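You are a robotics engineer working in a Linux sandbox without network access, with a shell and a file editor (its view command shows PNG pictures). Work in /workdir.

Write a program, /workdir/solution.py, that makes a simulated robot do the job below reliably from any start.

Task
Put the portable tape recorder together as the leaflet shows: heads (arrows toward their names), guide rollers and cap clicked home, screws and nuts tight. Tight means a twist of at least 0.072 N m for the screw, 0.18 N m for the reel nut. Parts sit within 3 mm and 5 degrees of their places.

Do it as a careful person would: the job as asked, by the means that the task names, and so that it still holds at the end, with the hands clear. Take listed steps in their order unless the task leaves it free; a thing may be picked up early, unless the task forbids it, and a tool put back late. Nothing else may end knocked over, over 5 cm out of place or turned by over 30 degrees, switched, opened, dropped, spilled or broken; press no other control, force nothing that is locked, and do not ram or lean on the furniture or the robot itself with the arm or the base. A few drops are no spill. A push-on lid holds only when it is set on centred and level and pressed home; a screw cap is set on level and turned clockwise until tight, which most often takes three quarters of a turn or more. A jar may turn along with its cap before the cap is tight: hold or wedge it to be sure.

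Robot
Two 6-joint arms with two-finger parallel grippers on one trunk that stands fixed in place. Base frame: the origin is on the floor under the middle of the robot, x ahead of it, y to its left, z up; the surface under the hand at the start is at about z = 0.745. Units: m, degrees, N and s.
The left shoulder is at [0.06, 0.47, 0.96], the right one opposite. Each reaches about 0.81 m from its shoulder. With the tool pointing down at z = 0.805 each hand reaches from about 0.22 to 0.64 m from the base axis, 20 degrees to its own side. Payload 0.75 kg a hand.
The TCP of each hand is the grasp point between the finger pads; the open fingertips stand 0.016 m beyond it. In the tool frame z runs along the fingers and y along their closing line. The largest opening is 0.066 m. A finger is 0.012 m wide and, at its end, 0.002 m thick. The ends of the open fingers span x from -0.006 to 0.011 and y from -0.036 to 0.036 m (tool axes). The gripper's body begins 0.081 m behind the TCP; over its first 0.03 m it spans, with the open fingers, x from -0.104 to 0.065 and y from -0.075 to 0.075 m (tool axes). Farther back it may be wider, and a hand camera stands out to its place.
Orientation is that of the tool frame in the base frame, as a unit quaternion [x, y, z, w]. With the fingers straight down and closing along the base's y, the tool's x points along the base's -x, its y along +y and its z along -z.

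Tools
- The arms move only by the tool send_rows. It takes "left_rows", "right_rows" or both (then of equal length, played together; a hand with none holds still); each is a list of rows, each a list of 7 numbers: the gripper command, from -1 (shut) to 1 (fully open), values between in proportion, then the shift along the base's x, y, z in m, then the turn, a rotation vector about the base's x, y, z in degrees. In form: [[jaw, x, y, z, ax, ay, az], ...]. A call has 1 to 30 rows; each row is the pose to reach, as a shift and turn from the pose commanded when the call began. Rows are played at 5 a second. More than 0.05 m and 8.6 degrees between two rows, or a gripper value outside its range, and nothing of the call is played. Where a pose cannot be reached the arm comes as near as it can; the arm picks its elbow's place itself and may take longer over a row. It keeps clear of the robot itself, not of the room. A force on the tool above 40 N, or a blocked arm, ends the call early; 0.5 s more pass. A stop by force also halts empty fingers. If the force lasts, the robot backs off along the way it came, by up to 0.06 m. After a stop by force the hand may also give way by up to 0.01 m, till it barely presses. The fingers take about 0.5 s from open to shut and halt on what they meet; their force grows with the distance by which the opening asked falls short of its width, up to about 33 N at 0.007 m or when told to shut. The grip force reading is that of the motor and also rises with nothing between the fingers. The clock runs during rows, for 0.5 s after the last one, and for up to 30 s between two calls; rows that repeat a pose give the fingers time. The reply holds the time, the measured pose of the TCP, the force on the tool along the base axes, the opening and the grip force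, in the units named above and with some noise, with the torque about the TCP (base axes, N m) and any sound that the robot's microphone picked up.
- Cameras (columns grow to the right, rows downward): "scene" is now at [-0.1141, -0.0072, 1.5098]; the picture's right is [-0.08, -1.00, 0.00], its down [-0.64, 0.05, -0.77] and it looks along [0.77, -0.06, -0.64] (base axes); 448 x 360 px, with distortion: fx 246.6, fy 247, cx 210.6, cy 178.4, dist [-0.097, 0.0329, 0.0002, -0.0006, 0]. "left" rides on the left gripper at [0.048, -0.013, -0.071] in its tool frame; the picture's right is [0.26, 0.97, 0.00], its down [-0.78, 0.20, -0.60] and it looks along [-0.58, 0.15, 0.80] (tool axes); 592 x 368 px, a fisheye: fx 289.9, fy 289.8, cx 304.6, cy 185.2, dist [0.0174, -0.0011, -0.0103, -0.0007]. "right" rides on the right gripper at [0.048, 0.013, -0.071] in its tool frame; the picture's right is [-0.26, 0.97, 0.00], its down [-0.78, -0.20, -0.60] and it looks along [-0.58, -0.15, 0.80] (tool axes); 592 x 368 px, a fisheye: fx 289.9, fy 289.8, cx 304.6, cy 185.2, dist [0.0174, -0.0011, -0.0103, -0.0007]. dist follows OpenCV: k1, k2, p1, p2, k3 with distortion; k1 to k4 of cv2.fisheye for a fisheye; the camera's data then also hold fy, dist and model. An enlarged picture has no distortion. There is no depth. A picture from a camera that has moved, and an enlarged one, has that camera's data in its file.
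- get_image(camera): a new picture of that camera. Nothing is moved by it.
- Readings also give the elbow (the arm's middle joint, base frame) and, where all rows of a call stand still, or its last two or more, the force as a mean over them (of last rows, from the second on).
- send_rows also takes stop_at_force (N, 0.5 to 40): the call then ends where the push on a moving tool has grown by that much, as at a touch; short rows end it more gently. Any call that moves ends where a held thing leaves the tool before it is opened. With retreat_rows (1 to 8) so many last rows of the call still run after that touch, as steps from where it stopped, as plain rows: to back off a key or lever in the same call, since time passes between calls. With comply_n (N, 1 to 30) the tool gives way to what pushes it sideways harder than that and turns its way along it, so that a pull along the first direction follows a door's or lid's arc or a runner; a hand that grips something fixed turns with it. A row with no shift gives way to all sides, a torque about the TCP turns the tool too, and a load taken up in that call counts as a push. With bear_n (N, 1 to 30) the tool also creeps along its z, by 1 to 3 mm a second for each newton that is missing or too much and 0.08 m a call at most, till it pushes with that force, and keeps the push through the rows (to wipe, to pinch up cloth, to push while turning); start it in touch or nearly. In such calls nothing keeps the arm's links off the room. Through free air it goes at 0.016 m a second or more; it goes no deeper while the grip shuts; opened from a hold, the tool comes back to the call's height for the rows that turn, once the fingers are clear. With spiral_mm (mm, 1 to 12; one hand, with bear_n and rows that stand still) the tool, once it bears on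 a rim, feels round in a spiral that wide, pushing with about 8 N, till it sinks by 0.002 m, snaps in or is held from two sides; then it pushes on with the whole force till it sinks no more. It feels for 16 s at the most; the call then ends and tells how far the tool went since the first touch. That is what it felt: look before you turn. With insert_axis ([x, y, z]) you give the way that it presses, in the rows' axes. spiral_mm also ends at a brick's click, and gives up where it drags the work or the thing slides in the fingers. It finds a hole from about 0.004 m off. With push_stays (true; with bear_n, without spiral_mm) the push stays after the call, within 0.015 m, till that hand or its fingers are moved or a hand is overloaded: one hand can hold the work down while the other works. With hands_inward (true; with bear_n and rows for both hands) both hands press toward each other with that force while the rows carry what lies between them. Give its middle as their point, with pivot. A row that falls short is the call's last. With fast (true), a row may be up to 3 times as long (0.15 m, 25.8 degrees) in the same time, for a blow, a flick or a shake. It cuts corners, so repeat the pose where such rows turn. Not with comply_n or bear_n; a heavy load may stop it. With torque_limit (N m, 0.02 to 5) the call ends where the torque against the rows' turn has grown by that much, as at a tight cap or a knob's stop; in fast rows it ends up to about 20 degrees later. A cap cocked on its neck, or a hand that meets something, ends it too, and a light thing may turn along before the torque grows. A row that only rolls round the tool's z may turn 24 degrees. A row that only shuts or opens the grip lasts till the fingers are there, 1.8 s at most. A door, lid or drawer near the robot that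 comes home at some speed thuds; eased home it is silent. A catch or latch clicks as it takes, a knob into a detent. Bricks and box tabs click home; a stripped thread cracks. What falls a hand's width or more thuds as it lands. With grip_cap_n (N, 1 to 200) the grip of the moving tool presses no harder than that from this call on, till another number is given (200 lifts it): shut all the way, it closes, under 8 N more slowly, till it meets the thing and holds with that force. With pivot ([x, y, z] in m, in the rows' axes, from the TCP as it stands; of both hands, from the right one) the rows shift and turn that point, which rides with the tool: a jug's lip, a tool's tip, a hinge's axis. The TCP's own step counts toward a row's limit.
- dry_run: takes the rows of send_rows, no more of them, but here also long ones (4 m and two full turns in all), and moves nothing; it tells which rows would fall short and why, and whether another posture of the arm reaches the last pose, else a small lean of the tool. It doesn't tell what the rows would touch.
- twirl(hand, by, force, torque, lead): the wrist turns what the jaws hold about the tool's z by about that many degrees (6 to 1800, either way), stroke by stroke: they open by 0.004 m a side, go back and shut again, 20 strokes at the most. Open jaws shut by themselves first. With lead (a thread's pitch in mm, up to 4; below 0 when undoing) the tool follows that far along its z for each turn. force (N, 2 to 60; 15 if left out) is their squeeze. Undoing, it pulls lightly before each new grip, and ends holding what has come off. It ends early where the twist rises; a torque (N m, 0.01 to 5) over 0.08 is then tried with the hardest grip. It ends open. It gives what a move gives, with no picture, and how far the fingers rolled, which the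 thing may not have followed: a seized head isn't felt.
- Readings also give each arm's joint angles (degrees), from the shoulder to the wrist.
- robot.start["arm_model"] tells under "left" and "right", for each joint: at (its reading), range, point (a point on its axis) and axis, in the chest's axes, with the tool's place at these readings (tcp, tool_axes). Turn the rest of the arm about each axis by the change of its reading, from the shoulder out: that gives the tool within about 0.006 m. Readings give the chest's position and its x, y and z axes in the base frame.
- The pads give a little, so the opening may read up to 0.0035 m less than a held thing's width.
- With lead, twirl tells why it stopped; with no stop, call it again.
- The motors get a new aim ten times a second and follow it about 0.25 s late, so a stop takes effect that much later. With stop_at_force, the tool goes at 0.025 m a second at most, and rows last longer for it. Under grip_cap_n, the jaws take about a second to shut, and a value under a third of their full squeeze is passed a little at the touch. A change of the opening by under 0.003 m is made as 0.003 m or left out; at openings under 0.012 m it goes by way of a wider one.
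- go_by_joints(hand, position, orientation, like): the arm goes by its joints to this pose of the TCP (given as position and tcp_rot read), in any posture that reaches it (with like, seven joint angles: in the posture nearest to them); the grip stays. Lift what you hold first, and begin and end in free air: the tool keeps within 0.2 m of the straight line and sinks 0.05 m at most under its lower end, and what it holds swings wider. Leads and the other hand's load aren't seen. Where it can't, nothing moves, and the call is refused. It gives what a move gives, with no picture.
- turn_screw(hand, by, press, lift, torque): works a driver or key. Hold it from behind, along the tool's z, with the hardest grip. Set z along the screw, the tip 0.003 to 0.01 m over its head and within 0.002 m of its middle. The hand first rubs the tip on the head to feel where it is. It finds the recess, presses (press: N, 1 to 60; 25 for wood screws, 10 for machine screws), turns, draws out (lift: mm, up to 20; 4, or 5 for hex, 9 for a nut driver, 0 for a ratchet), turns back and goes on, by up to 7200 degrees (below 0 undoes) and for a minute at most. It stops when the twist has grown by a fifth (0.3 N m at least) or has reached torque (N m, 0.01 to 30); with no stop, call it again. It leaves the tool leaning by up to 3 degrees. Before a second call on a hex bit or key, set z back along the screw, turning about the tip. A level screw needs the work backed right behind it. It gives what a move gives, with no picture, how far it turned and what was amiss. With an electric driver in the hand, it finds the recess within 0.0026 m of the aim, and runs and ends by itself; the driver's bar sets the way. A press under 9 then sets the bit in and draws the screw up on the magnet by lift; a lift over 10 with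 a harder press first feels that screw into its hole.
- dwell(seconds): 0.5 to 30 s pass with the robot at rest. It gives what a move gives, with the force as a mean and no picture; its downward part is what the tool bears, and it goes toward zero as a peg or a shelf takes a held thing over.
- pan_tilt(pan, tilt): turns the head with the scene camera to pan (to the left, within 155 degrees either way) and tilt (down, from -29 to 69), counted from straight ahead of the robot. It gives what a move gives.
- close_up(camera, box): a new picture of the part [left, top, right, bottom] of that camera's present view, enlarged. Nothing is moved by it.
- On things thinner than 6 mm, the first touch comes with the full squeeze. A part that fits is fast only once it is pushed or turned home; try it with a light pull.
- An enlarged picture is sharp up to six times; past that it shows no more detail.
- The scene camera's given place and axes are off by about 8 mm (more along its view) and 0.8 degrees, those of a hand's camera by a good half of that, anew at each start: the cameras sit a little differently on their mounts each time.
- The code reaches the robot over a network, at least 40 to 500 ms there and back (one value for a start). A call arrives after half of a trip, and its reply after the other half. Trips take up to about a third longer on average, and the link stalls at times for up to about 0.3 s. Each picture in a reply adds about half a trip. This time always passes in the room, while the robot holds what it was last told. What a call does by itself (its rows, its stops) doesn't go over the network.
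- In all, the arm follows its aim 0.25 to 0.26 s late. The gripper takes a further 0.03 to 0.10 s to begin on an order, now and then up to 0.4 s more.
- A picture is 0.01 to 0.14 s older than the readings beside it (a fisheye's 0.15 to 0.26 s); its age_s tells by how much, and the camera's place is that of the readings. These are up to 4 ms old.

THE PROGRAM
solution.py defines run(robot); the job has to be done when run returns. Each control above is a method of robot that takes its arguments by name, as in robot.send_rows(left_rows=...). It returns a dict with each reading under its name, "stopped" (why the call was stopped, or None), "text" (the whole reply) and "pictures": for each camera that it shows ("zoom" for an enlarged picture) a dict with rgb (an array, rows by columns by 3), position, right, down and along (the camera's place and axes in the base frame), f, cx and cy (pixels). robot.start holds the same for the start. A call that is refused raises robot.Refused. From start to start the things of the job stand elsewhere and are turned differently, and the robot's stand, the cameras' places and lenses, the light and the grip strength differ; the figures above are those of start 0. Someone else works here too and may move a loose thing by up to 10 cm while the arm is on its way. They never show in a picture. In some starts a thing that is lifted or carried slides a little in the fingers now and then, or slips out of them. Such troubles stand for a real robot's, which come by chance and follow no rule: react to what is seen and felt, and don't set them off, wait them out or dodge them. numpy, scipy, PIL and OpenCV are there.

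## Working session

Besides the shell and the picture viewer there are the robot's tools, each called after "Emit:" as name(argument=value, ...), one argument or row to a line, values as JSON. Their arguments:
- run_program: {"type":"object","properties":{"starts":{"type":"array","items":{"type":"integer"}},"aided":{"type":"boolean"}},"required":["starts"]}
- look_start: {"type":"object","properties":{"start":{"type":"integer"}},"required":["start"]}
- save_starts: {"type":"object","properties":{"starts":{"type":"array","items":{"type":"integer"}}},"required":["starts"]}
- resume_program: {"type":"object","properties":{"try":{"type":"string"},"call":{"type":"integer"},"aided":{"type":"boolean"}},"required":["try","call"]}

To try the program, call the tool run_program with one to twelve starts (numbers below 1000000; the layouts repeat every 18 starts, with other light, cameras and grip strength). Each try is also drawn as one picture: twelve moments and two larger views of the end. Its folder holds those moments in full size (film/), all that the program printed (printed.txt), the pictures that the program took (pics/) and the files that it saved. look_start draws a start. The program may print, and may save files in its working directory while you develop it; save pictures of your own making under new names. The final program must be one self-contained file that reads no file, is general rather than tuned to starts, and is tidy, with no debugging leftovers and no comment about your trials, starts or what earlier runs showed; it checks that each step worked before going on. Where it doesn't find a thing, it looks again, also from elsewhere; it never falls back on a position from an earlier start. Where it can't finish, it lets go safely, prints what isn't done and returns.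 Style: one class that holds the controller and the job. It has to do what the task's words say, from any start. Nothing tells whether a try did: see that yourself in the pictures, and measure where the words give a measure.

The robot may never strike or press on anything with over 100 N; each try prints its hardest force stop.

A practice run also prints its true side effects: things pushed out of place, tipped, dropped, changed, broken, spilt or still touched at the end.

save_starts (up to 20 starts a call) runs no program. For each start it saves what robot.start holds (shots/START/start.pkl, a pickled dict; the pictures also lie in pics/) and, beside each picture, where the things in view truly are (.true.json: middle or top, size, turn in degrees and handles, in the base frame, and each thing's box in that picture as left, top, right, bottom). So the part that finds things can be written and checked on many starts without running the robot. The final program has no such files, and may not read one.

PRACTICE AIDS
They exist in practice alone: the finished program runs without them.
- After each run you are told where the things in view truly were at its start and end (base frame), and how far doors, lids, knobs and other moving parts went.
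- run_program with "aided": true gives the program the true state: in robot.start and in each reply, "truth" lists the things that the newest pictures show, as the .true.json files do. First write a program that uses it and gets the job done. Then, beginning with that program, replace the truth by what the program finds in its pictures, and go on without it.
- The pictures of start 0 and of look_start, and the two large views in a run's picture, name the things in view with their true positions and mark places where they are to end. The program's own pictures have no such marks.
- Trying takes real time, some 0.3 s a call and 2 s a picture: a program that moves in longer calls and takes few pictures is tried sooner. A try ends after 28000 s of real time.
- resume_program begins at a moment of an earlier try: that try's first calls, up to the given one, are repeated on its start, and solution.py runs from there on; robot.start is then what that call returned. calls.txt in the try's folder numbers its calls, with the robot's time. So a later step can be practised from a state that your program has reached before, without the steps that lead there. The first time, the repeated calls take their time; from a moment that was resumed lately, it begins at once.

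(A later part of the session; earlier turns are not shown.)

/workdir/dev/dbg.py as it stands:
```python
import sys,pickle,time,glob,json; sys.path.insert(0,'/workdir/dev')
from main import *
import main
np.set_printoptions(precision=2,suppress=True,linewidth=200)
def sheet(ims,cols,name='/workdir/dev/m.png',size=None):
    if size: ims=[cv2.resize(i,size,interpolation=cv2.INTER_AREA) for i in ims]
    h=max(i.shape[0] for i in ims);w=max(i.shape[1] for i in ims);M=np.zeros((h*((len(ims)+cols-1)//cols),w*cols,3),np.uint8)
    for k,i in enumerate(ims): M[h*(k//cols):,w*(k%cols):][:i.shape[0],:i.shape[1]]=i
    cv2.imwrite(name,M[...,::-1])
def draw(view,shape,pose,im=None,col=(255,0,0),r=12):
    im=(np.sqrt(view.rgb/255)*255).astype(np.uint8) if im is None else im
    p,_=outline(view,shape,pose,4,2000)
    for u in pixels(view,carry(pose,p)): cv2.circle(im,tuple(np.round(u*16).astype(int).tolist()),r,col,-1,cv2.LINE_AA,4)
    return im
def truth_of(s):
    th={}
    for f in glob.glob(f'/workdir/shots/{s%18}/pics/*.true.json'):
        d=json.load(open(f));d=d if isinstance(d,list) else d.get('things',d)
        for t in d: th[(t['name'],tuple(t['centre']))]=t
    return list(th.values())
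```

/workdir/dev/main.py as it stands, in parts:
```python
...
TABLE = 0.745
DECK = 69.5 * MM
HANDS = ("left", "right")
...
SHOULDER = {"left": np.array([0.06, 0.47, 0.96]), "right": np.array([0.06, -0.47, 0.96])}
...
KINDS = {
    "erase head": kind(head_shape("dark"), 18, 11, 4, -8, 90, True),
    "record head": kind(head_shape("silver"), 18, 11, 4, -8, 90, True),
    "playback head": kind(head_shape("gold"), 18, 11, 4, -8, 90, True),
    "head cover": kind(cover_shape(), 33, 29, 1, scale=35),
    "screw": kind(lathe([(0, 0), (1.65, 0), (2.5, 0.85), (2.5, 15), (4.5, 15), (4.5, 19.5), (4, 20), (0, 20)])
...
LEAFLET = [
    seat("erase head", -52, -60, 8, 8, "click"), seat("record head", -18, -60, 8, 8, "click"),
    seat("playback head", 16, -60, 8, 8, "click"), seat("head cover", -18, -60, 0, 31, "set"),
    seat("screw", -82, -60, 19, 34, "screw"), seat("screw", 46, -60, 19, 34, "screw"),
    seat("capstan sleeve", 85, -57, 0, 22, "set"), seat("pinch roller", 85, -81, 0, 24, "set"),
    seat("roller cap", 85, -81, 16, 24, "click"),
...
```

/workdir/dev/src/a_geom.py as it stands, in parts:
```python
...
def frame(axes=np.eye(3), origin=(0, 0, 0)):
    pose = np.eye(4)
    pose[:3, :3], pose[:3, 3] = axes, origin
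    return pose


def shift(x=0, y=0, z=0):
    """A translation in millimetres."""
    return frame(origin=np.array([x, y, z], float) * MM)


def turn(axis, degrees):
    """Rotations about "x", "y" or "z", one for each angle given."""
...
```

View /workdir/dev/m.png

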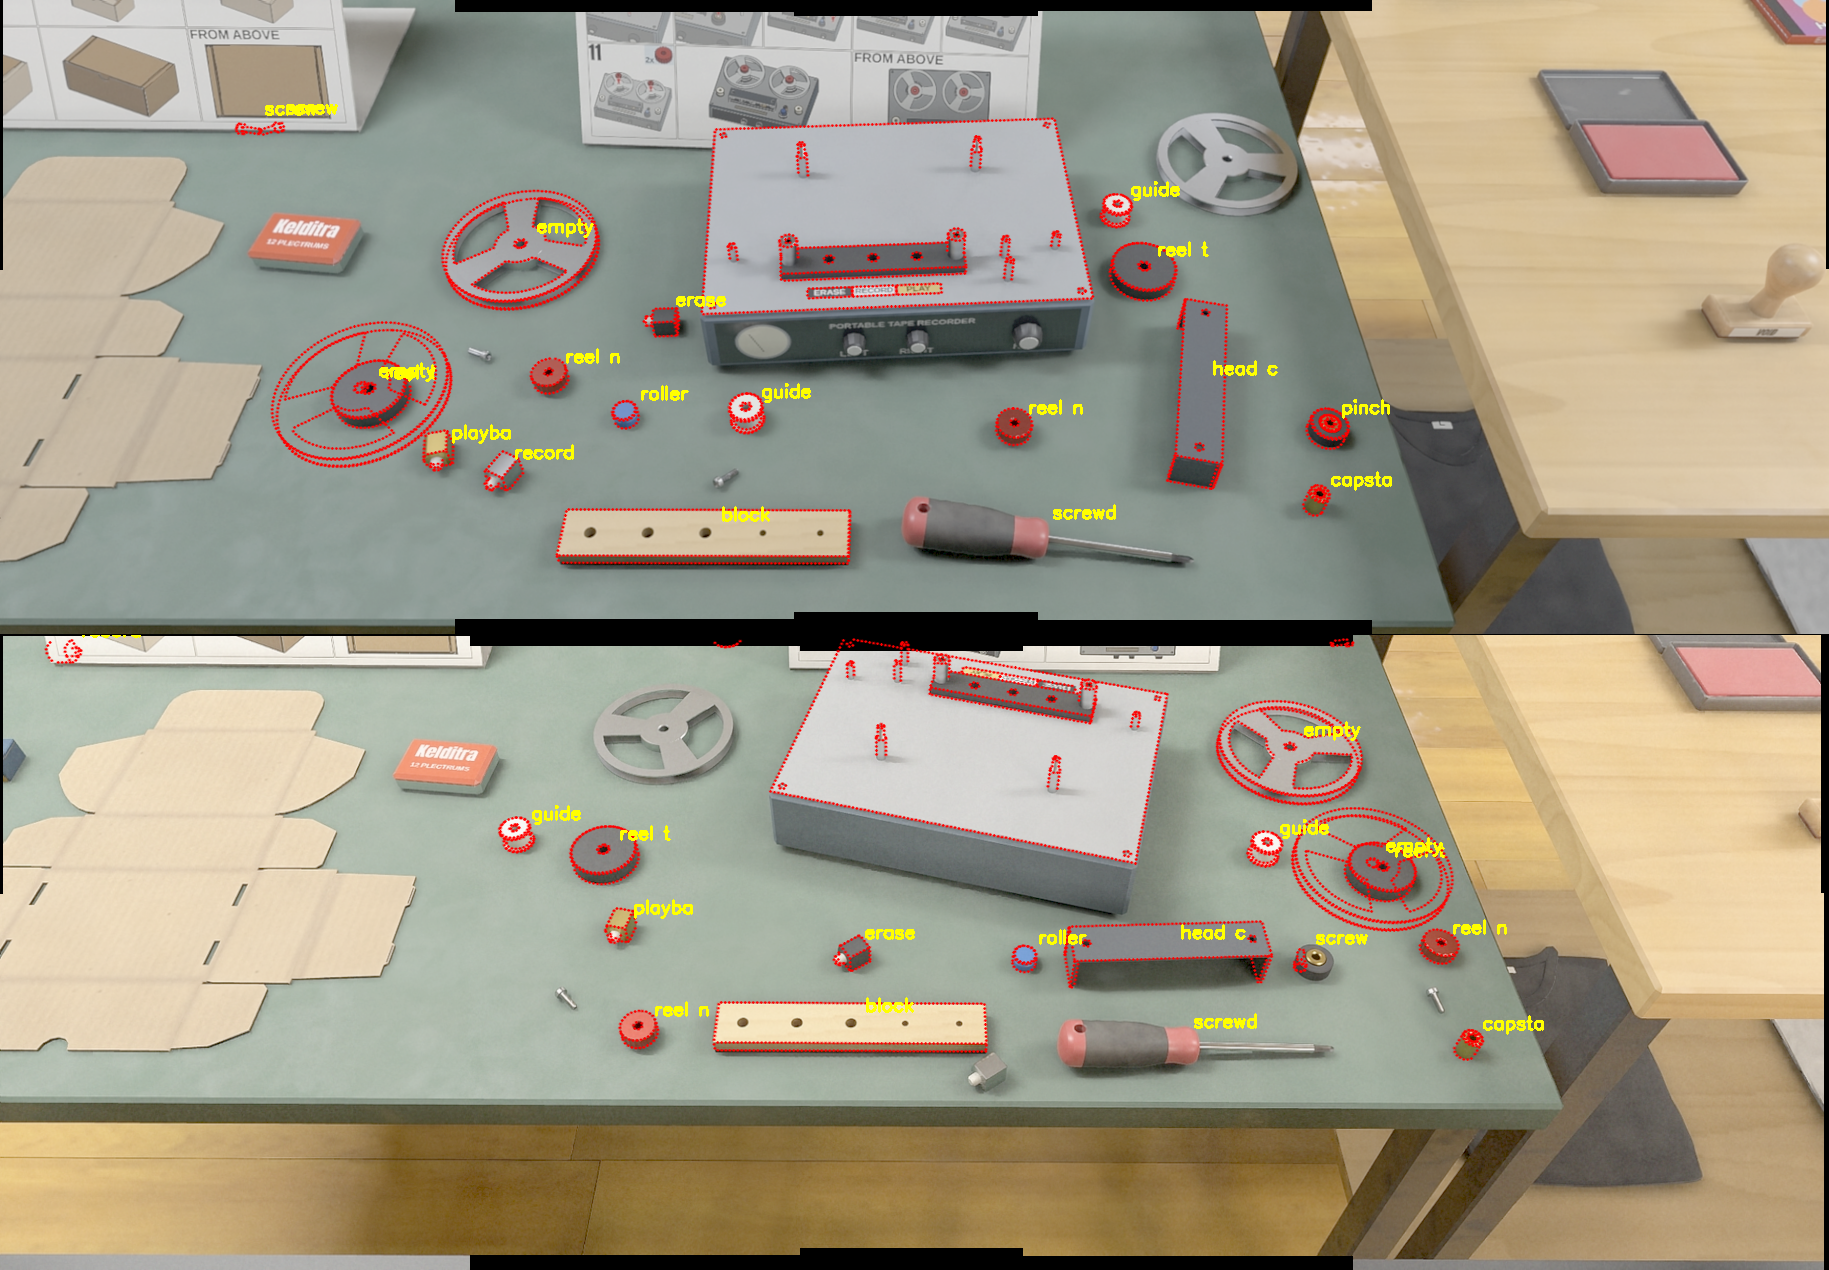

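```bash
cd /workdir; cat solution.py; sed -n 1,200p dev/base.py
```

```text
import os,sys,time,traceback
sys.path.insert(0,'/workdir/dev')
from base import *
np.set_printoptions(precision=1,suppress=True,linewidth=200)
F=open('log.txt','w')
def rec(b,h,tag):
    print(tag,b.cmd[h][0]*1000,b.pose(h)[0]*1000,b.r[h+'_ft_force'],b.r['stopped'] or '',file=F,flush=True)
def line(b,h,p,n=None,**k):
    p0,R=b.cmd[h];p=np.array(p,float);n=n or max(1,int(np.ceil(np.linalg.norm(p-p0)/.015)))
    b.play(h,[(p0+(p-p0)*(i+1)/n,R) for i in range(n)],**k)
def run(robot):
    b=C(robot); st=int(os.getcwd().split('start')[-1])
    try: job(b,st,robot)
    except Exception: traceback.print_exc()
    b.save()
def job(b,st,robot):
    if st<18:
        b.jump('left',[.2,.68,1.0],tool_R(55,0));b.jump('right',[.2,-.68,1.0],tool_R(-55,0))
        robot.pan_tilt(pan=0,tilt=48)
        p=b.snap('scene',None,'full')
        P=np.array([[x,y,z] for x in(.22,.82) for y in(-.56,.56) for z in (.745,.76)])-p['position']
        u=P@p['right']/(P@p['along'])*p['f']+p['cx'];v=P@p['down']/(P@p['along'])*p['f']+p['cy']
        print(u.min(),u.max(),v.min(),v.max(),file=F)
        W,H=90,72
        for y in np.linspace(v.min(),v.max()-H,int(np.ceil((v.max()-v.min())/(H-4)))):
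            for x in np.linspace(u.min(),u.max()-W,int(np.ceil((u.max()-u.min())/(W-4)))):
                x=min(max(x,0),448-W)
                b.snap('scene',[int(x),int(y),int(x)+W,int(y)+H],'tile')
    if st==18:
        b.jump('left',[.36,.2,1.0],tool_R(-90,53))
        for roll in (0,90,180-10,-90):
            b.jump('right',[.36,-.08,.93],tool_R(90,0,roll) if roll!=170 else tool_R(90,0,130))
            b.snap('left',[150,0,450,300],'gripper');b.log[-1]['r']=b.r
        b.jaw['right']=-1;line(b,'right',b.cmd['right'][0],4)
        b.snap('left',[150,0,450,300],'gripper')
    if st==36:
        h='right';b.jaw[h]=-1
        b.jump(h,[.455,-.25,.9],tool_R(0,30));line(b,h,[.455,-.25,.805]);rec(b,h,'hover')
        for i in range(12):
            line(b,h,b.cmd[h][0]+[.007,0,0]);rec(b,h,'push')
            if b.r['stopped']: break
        line(b,h,b.cmd[h][0]+[-.05,0,0]);line(b,h,b.cmd[h][0]+[0,0,.1])
        robot.pan_tilt(pan=0,tilt=30)
        p=b.snap('scene',None,'full')
import numpy as np, pickle
from scipy.spatial.transform import Rotation as Ro
SH={'left':np.array([.06,.47,.96]),'right':np.array([.06,-.47,.96])}
def tool_R(az,tilt,roll=0):
    """tool z leans toward azimuth az by tilt; fisheye on the side opposite to az"""
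    return (Ro.from_euler('z',az,degrees=True)*Ro.from_euler('y',180-tilt,degrees=True)*Ro.from_euler('z',roll,degrees=True)).as_matrix()
class B:
    def __init__(s,robot):
        s.robot=robot; s.r=robot.start; s.jaw={'left':1,'right':1}; s.log=[]
    def pose(s,h): return np.array(s.r[h+'_position']),Ro.from_quat(s.r[h+'_tcp_rot']).as_matrix()
    def step(s,h,d,rv=(0,0,0),n=None,hold=0,**k):
        d=np.array(d,float);rv=np.array(rv,float)
        if n is None: n=max(1,int(np.ceil(max(np.linalg.norm(d)/.03,np.linalg.norm(rv)/8))))
        n=min(n,30)
        rows=[[s.jaw[h],*(d*(i+1)/n),*(rv*(i+1)/n)] for i in range(n)]
        rows+= [rows[-1]]*hold
        s.r=s.robot.send_rows(**{h+'_rows':[[float(x) for x in r] for r in rows]},**k); return s.r
    def go(s,h,p,R,it=1):
        for _ in range(it):
            p0,R0=s.pose(h)
            s.step(h,np.array(p)-p0,Ro.from_matrix(R@R0.T).as_rotvec(degrees=True))
    def snap(s,cam,box=None,tag=''):
        r=s.robot.close_up(camera=cam,box=box) if box else s.robot.get_image(camera=cam)
        p=r['pictures']['zoom' if box else cam]
        s.log.append(dict(tag=tag,cam=cam,pic=p,r={k:v for k,v in s.r.items() if k not in('pictures','text')},truth=r.get('truth')))
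        return p
    def save(s,n='log.pkl'): pickle.dump(s.log,open(n,'wb'))
L1=np.hypot(.3,.06);L2=.3;L3=.1998;A1=np.arctan2(.06,.3)
def Rz(a): c,s=np.cos(a),np.sin(a); return np.array([[c,-s,0],[s,c,0],[0,0,1]])
def Ry(a): c,s=np.cos(a),np.sin(a); return np.array([[c,0,s],[0,1,0],[-s,0,c]])
def fk(h,q):
    A=Rz(q[0]);F=A@Ry(q[1]+q[2]);R=F@Rz(q[3])@Ry(q[4])@Rz(q[5])
    return SH[h]+L1*(A@Ry(q[1]+A1))[:,2]+L2*F[:,2]+L3*R[:,2],R
def ik(h,p,R):
    w=p-L3*R[:,2]-SH[h];a=np.arctan2(w[1],w[0]);d=np.linalg.norm(w)
    if d>L1+L2: return None
    up=np.arctan2(np.hypot(w[0],w[1]),w[2])
    q1=up-np.arccos((L1*L1+d*d-L2*L2)/(2*L1*d));f=up+np.arccos((L2*L2+d*d-L1*L1)/(2*L2*d))
    M=(Rz(a)@Ry(f)).T@R
    return np.array([a,q1-A1,f-q1+A1,np.arctan2(M[1,2],M[0,2]),np.arccos(np.clip(M[2,2],-1,1)),np.arctan2(M[2,1],-M[2,0])])
class C(B):
    def __init__(s,robot): super().__init__(robot); s.cmd={}
    def jump(s,h,p,R):
        s.r=s.robot.go_by_joints(hand=h,position=[float(x) for x in p],orientation=[float(x) for x in Ro.from_matrix(R).as_quat()]); s.cmd[h]=(np.array(p,float),R)
    def play(s,h,poses,**k):
        p0,R0=s.cmd[h]
        rows=[[float(x) for x in [s.jaw[h],*(p-p0),*Ro.from_matrix(R@R0.T).as_rotvec(degrees=True)]] for p,R in poses]
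        s.r=s.robot.send_rows(**{h+'_rows':rows},**k); s.cmd[h]=poses[-1]; return s.r
    def q(s,h): return ik(h,*s.pose(h))
def qest(h,r):
    j=np.radians(r[h+'_joint angles']); sg=-1 if h=='left' else 1
    q=np.array([sg*j[0],j[1],j[3],sg*j[4],j[5],sg*j[6]])
    p=np.array(r[h+'_position']);R=Ro.from_quat(r[h+'_tcp_rot']).as_matrix();el=np.array(r[h+'_elbow']);off=np.array(r['chest position'])-[0,0,.96]
    def res(x):
        pp,RR=fk(h,x); e=SH[h]+L1*(Rz(x[0])@Ry(x[1]+A1))[:,2]
        return np.r_[(pp+off-p)/1e-4,Ro.from_matrix(RR@R.T).as_rotvec()/1e-3,(e+off-el)/1e-4,(x-q)/8e-4]
    r0=res(q);J=np.array([(res(q+1e-5*np.eye(6)[i])-r0)/1e-5 for i in range(6)]).T
    x=q-np.linalg.lstsq(J,r0,rcond=None)[0]
    return x,res(x)
```

```bash
cd /workdir; cat > dev/t_lay.py <<'E'
from dbg import *
for s in range(18):
    T=truth_of(s);t=[t for t in T if 'tape' in t['name']][0];R=frame(origin=[*t['centre'][:2],TABLE+DECK])@turn('z',t['yaw'])@shift(0,5.5)
    d=[min(np.linalg.norm((R@x.pose)[:2,3]-SHOULDER[h][:2]) for h in HANDS) for x in LEAFLET]
    far=max((min(np.linalg.norm(np.array(t['centre'][:2])-SHOULDER[h][:2]) for h in HANDS),t['name']) for t in T if t['name'] in KINDS)
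    c=[t for t in T if 'cover' in t['name']]
    print(s,R[:2,3].round(3),round(t['yaw']),'heads %.2f screws %.2f %.2f pins %.2f guides %.2f %.2f spindles %.2f %.2f'%(max(d[:3]),d[4],d[5],d[6],d[9],d[10],d[11],d[12]),'far %.2f %s'%far,'cover',c and (c[0]['centre'][:2],round(c[0]['yaw'])))
print([t for t in truth_of(14) if 'head' in t['name']])
E
python3 dev/t_lay.py; python3 -c "
import pickle;s=pickle.load(open('shots/1/start.pkl','rb'));print(s['arm_model']['left']);print(s['pictures']['left'].keys())"
```

```text
0 [ 0.59 -0.11] -91 heads 0.62 screws 0.64 0.56 pins 0.54 guides 0.66 0.53 spindles 0.72 0.64 far 0.68 empty reel cover ([0.429, -0.203], -88)
1 [0.55 0.01] -87 heads 0.63 screws 0.58 0.61 pins 0.59 guides 0.55 0.57 spindles 0.66 0.68 far 0.64 empty reel cover ([0.412, -0.23], 168)
2 [ 0.52 -0.05] -90 heads 0.62 screws 0.59 0.55 pins 0.52 guides 0.57 0.50 spindles 0.67 0.61 far 0.62 empty reel cover ([0.358, -0.173], -92)
3 [ 0.55 -0.06] -81 heads 0.61 screws 0.62 0.56 pins 0.54 guides 0.59 0.53 spindles 0.69 0.64 far 0.54 empty reel cover ([0.352, -0.135], -88)
4 [ 0.64 -0.07] 75 heads 0.76 screws 0.69 0.78 pins 0.81 guides 0.65 0.79 spindles 0.62 0.72 far 0.70 empty reel cover ([0.453, -0.207], -88)
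5 [0.52 0.05] -90 heads 0.59 screws 0.52 0.61 pins 0.59 guides 0.50 0.57 spindles 0.61 0.67 far 0.63 empty reel cover ([0.36, -0.007], -89)
6 [ 0.59 -0.04] -92 heads 0.66 screws 0.64 0.61 pins 0.59 guides 0.62 0.57 spindles 0.73 0.68 far 0.61 empty reel cover ([0.394, -0.112], -94)
7 [ 0.52 -0.05] -90 heads 0.62 screws 0.59 0.55 pins 0.52 guides 0.57 0.50 spindles 0.67 0.61 far 0.59 empty reel cover ([0.363, -0.054], -87)
8 [0.54 0.02] -90 heads 0.62 screws 0.56 0.61 pins 0.59 guides 0.54 0.57 spindles 0.64 0.67 far 0.56 empty reel cover ([0.374, -0.049], 95)
9 [ 0.57 -0.05] -86 heads 0.64 screws 0.63 0.58 pins 0.56 guides 0.60 0.55 spindles 0.71 0.66 far 0.56 empty reel cover ([0.384, -0.116], 98)
10 [0.67 0.1 ] -94 heads 0.67 screws 0.62 0.69 pins 0.71 guides 0.62 0.71 spindles 0.72 0.79 far 0.65 capstan sleeve cover ([0.494, 0.085], -95)
11 [ 0.51 -0.  ] -91 heads 0.60 screws 0.56 0.58 pins 0.55 guides 0.53 0.53 spindles 0.64 0.63 far 0.58 empty reel cover ([0.351, 0.021], 84)
12 [ 0.58 -0.03] -77 heads 0.65 screws 0.62 0.61 pins 0.60 guides 0.59 0.59 spindles 0.69 0.69 far 0.70 empty reel cover ([0.396, -0.124], -83)
13 [0.53 0.02] -93 heads 0.62 screws 0.55 0.60 pins 0.57 guides 0.53 0.55 spindles 0.64 0.65 far 0.54 screw cover ([0.36, -0.083], -96)
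14 [0.58 0.07] -93 heads 0.62 screws 0.57 0.64 pins 0.65 guides 0.55 0.63 spindles 0.66 0.73 far 0.66 empty reel cover ([0.422, 0.006], -88)
15 [0.53 0.07] -91 heads 0.59 screws 0.52 0.61 pins 0.62 guides 0.51 0.59 spindles 0.61 0.69 far 0.61 empty reel cover ([0.354, 0.112], 102)
16 [ 0.52 -0.07] -90 heads 0.60 screws 0.60 0.53 pins 0.51 guides 0.58 0.49 spindles 0.68 0.60 far 0.57 empty reel cover ([0.35, -0.161], -100)
17 [ 0.54 -0.01] -93 heads 0.62 screws 0.58 0.59 pins 0.56 guides 0.56 0.54 spindles 0.66 0.64 far 0.62 guide roller cover ([0.365, -0.098], -88)
[{'name': 'head cover', 'centre': [0.422, 0.006, 0.762], 'size': [0.15, 0.033, 0.034], 'yaw': -88.0, 'tilt': 0, 'foot_top_z': [0.745, 0.779], 'box': [18, 27, 118, 101]}, {'name': 'erase head', 'centre': [0.313, 0.175, 0.759], 'size': [0.018, 0.018, 0.026], 'yaw': 177.0, 'tilt': 117, 'foot_top_z': [0.745, 0.773], 'box': [157, -35, 184, -6]}, {'name': 'record head', 'centre': [0.503, 0.315, 0.754], 'size': [0.018, 0.018, 0.026], 'yaw': -163.0, 'tilt': 90, 'foot_top_z': [0.745, 0.763], 'box': [252, 128, 271, 144]}, {'name': 'playback head', 'centre': [0.465, 0.402, 0.754], 'size': [0.018, 0.018, 0.026], 'yaw': -57.0, 'tilt': 90, 'foot_top_z': [0.745, 0.763], 'box': [322, 108, 339, 130]}]
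{'at': [41.02, 9.14, 0.0, 82.68, 0.02, 89.5, 40.79], 'range': [[-175.0, 175.0], [-104.0, 70.0], [0.0, 0.0], [2.0, 178.0], [-175.0, 175.0], [-105.0, 126.0], [-175.0, 175.0]], 'point': [[0.06, 0.47, -0.048], [0.06, 0.47, 0.0], [0.06, 0.47, 0.0], [0.1403, 0.4002, 0.2867], [0.2911, 0.269, 0.2804], [0.3665, 0.2034, 0.2772], [0.3647, 0.2049, 0.1725]], 'axis': [[0.0, 0.0, -1.0], [0.6563, 0.7545, 0.0], [0.0, 0.0, 0.0], [0.6563, 0.7545, 0.0], [-0.7541, 0.656, 0.0317], [0.6563, 0.7545, -0.0004], [0.0177, -0.0148, 0.9997]], 'slides': [False, False, False, False, False, False, False], 'tcp': [0.3631, 0.2063, 0.0775], 'tool_axes': [[-0.9999, 0.003, 0.0169], [0.0033, 0.9999, 0.0148], [-0.0169, 0.0148, -0.9997]]}
dict_keys(['position', 'right', 'down', 'along', 'f', 'cx', 'cy', 'fy', 'dist', 'model', 'age_s', 'rgb'])
```

```bash
cd /workdir; cat dev/t_fing.py | head -40; python3 - <<'E'
import pickle,sys
sys.path.insert(0,'dev')
from dbg import *
for f in ('runs/007_start36/log.pkl','runs/007_start54/log.pkl','runs/008_start0/log.pkl'):
    L=pickle.load(open(f,'rb'));print(f,[l['tag'] for l in L])
E
```

```text
import sys; sys.path.insert(0,'dev')
from ba import *
D=dict(x0=-1.7,x1=7.9,t=1.4,g0=0,g=2.5,x2=-13,x3=16,t2=17)
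views=[]
for run,h,ids,i0,uv in (('007_start36','right',[4,5,6,9,15,16,17],4,[(167,315),(182,345),(443,246),(444,287)]),('007_start54','left',[0,2,16,17,18,19],16,[(85,294),(83,350),(477,392),(453,437)])):
    L=pickle.load(open(f'runs/{run}/log.pkl','rb'));l=L[i0];T0=inv(cam_frame(l['pic']))@tool_of(l)
    P=np.array([[7.9,-33,16],[-1.7,-33,16],[7.9,33,16],[-1.7,33,16]])*MM
    x=least_squares(lambda x:(project(l['pic'],carry(T0,P+x))-uv).ravel(),np.zeros(3)).x;print(x*1000);T=nudged(T0,np.r_[x,0,0,0])
    for i in ids:
        l=L[i];w=l['r'][h+'_width']*1000
        views.append(dict(pic=l['pic'],T=T,arg=w,group=h))
F=['x0','t','g0','g','x2','x3','t2']
D=bundle(finger_model,D,F,views,rounds=2,reach=14,pose_sd=(.1,.003))
D=bundle(finger_model,D,F,views,rounds=3,reach=5,pose_sd=(5,.1))
sheet([draw(v['pic'],[(finger_model(D,v['arg']),v['T'],(255,0,0),())]) for v in [views[i] for i in (0,5,8,10,12,2)]],3,size=(500,500))
pickle.dump((D,{v['group']:v['T'] for v in views}),open('dev/fing.pkl','wb'))
for v in views[0],views[-1]: print((inv(v['T'])*[100,100,100,1000])[:3])
runs/007_start36/log.pkl ['view', 'view', 'view', 'view', 'view', 'view', 'view', 'view', 'view', 'view', 'view', 'view', 'view', 'view', 'finger', 'finger', 'finger', 'finger', 'finger']
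runs/007_start54/log.pkl ['view', 'view', 'view', 'view', 'view', 'view', 'view', 'view', 'view', 'view', 'view', 'view', 'view', 'view', 'view', 'view', 'finger', 'finger', 'finger', 'finger', 'finger']
runs/008_start0/log.pkl ['finger', 'view', 'view', 'view', 'view', 'view', 'view', 'view', 'view', 'view', 'view', 'view', 'view', 'view', 'view']
```

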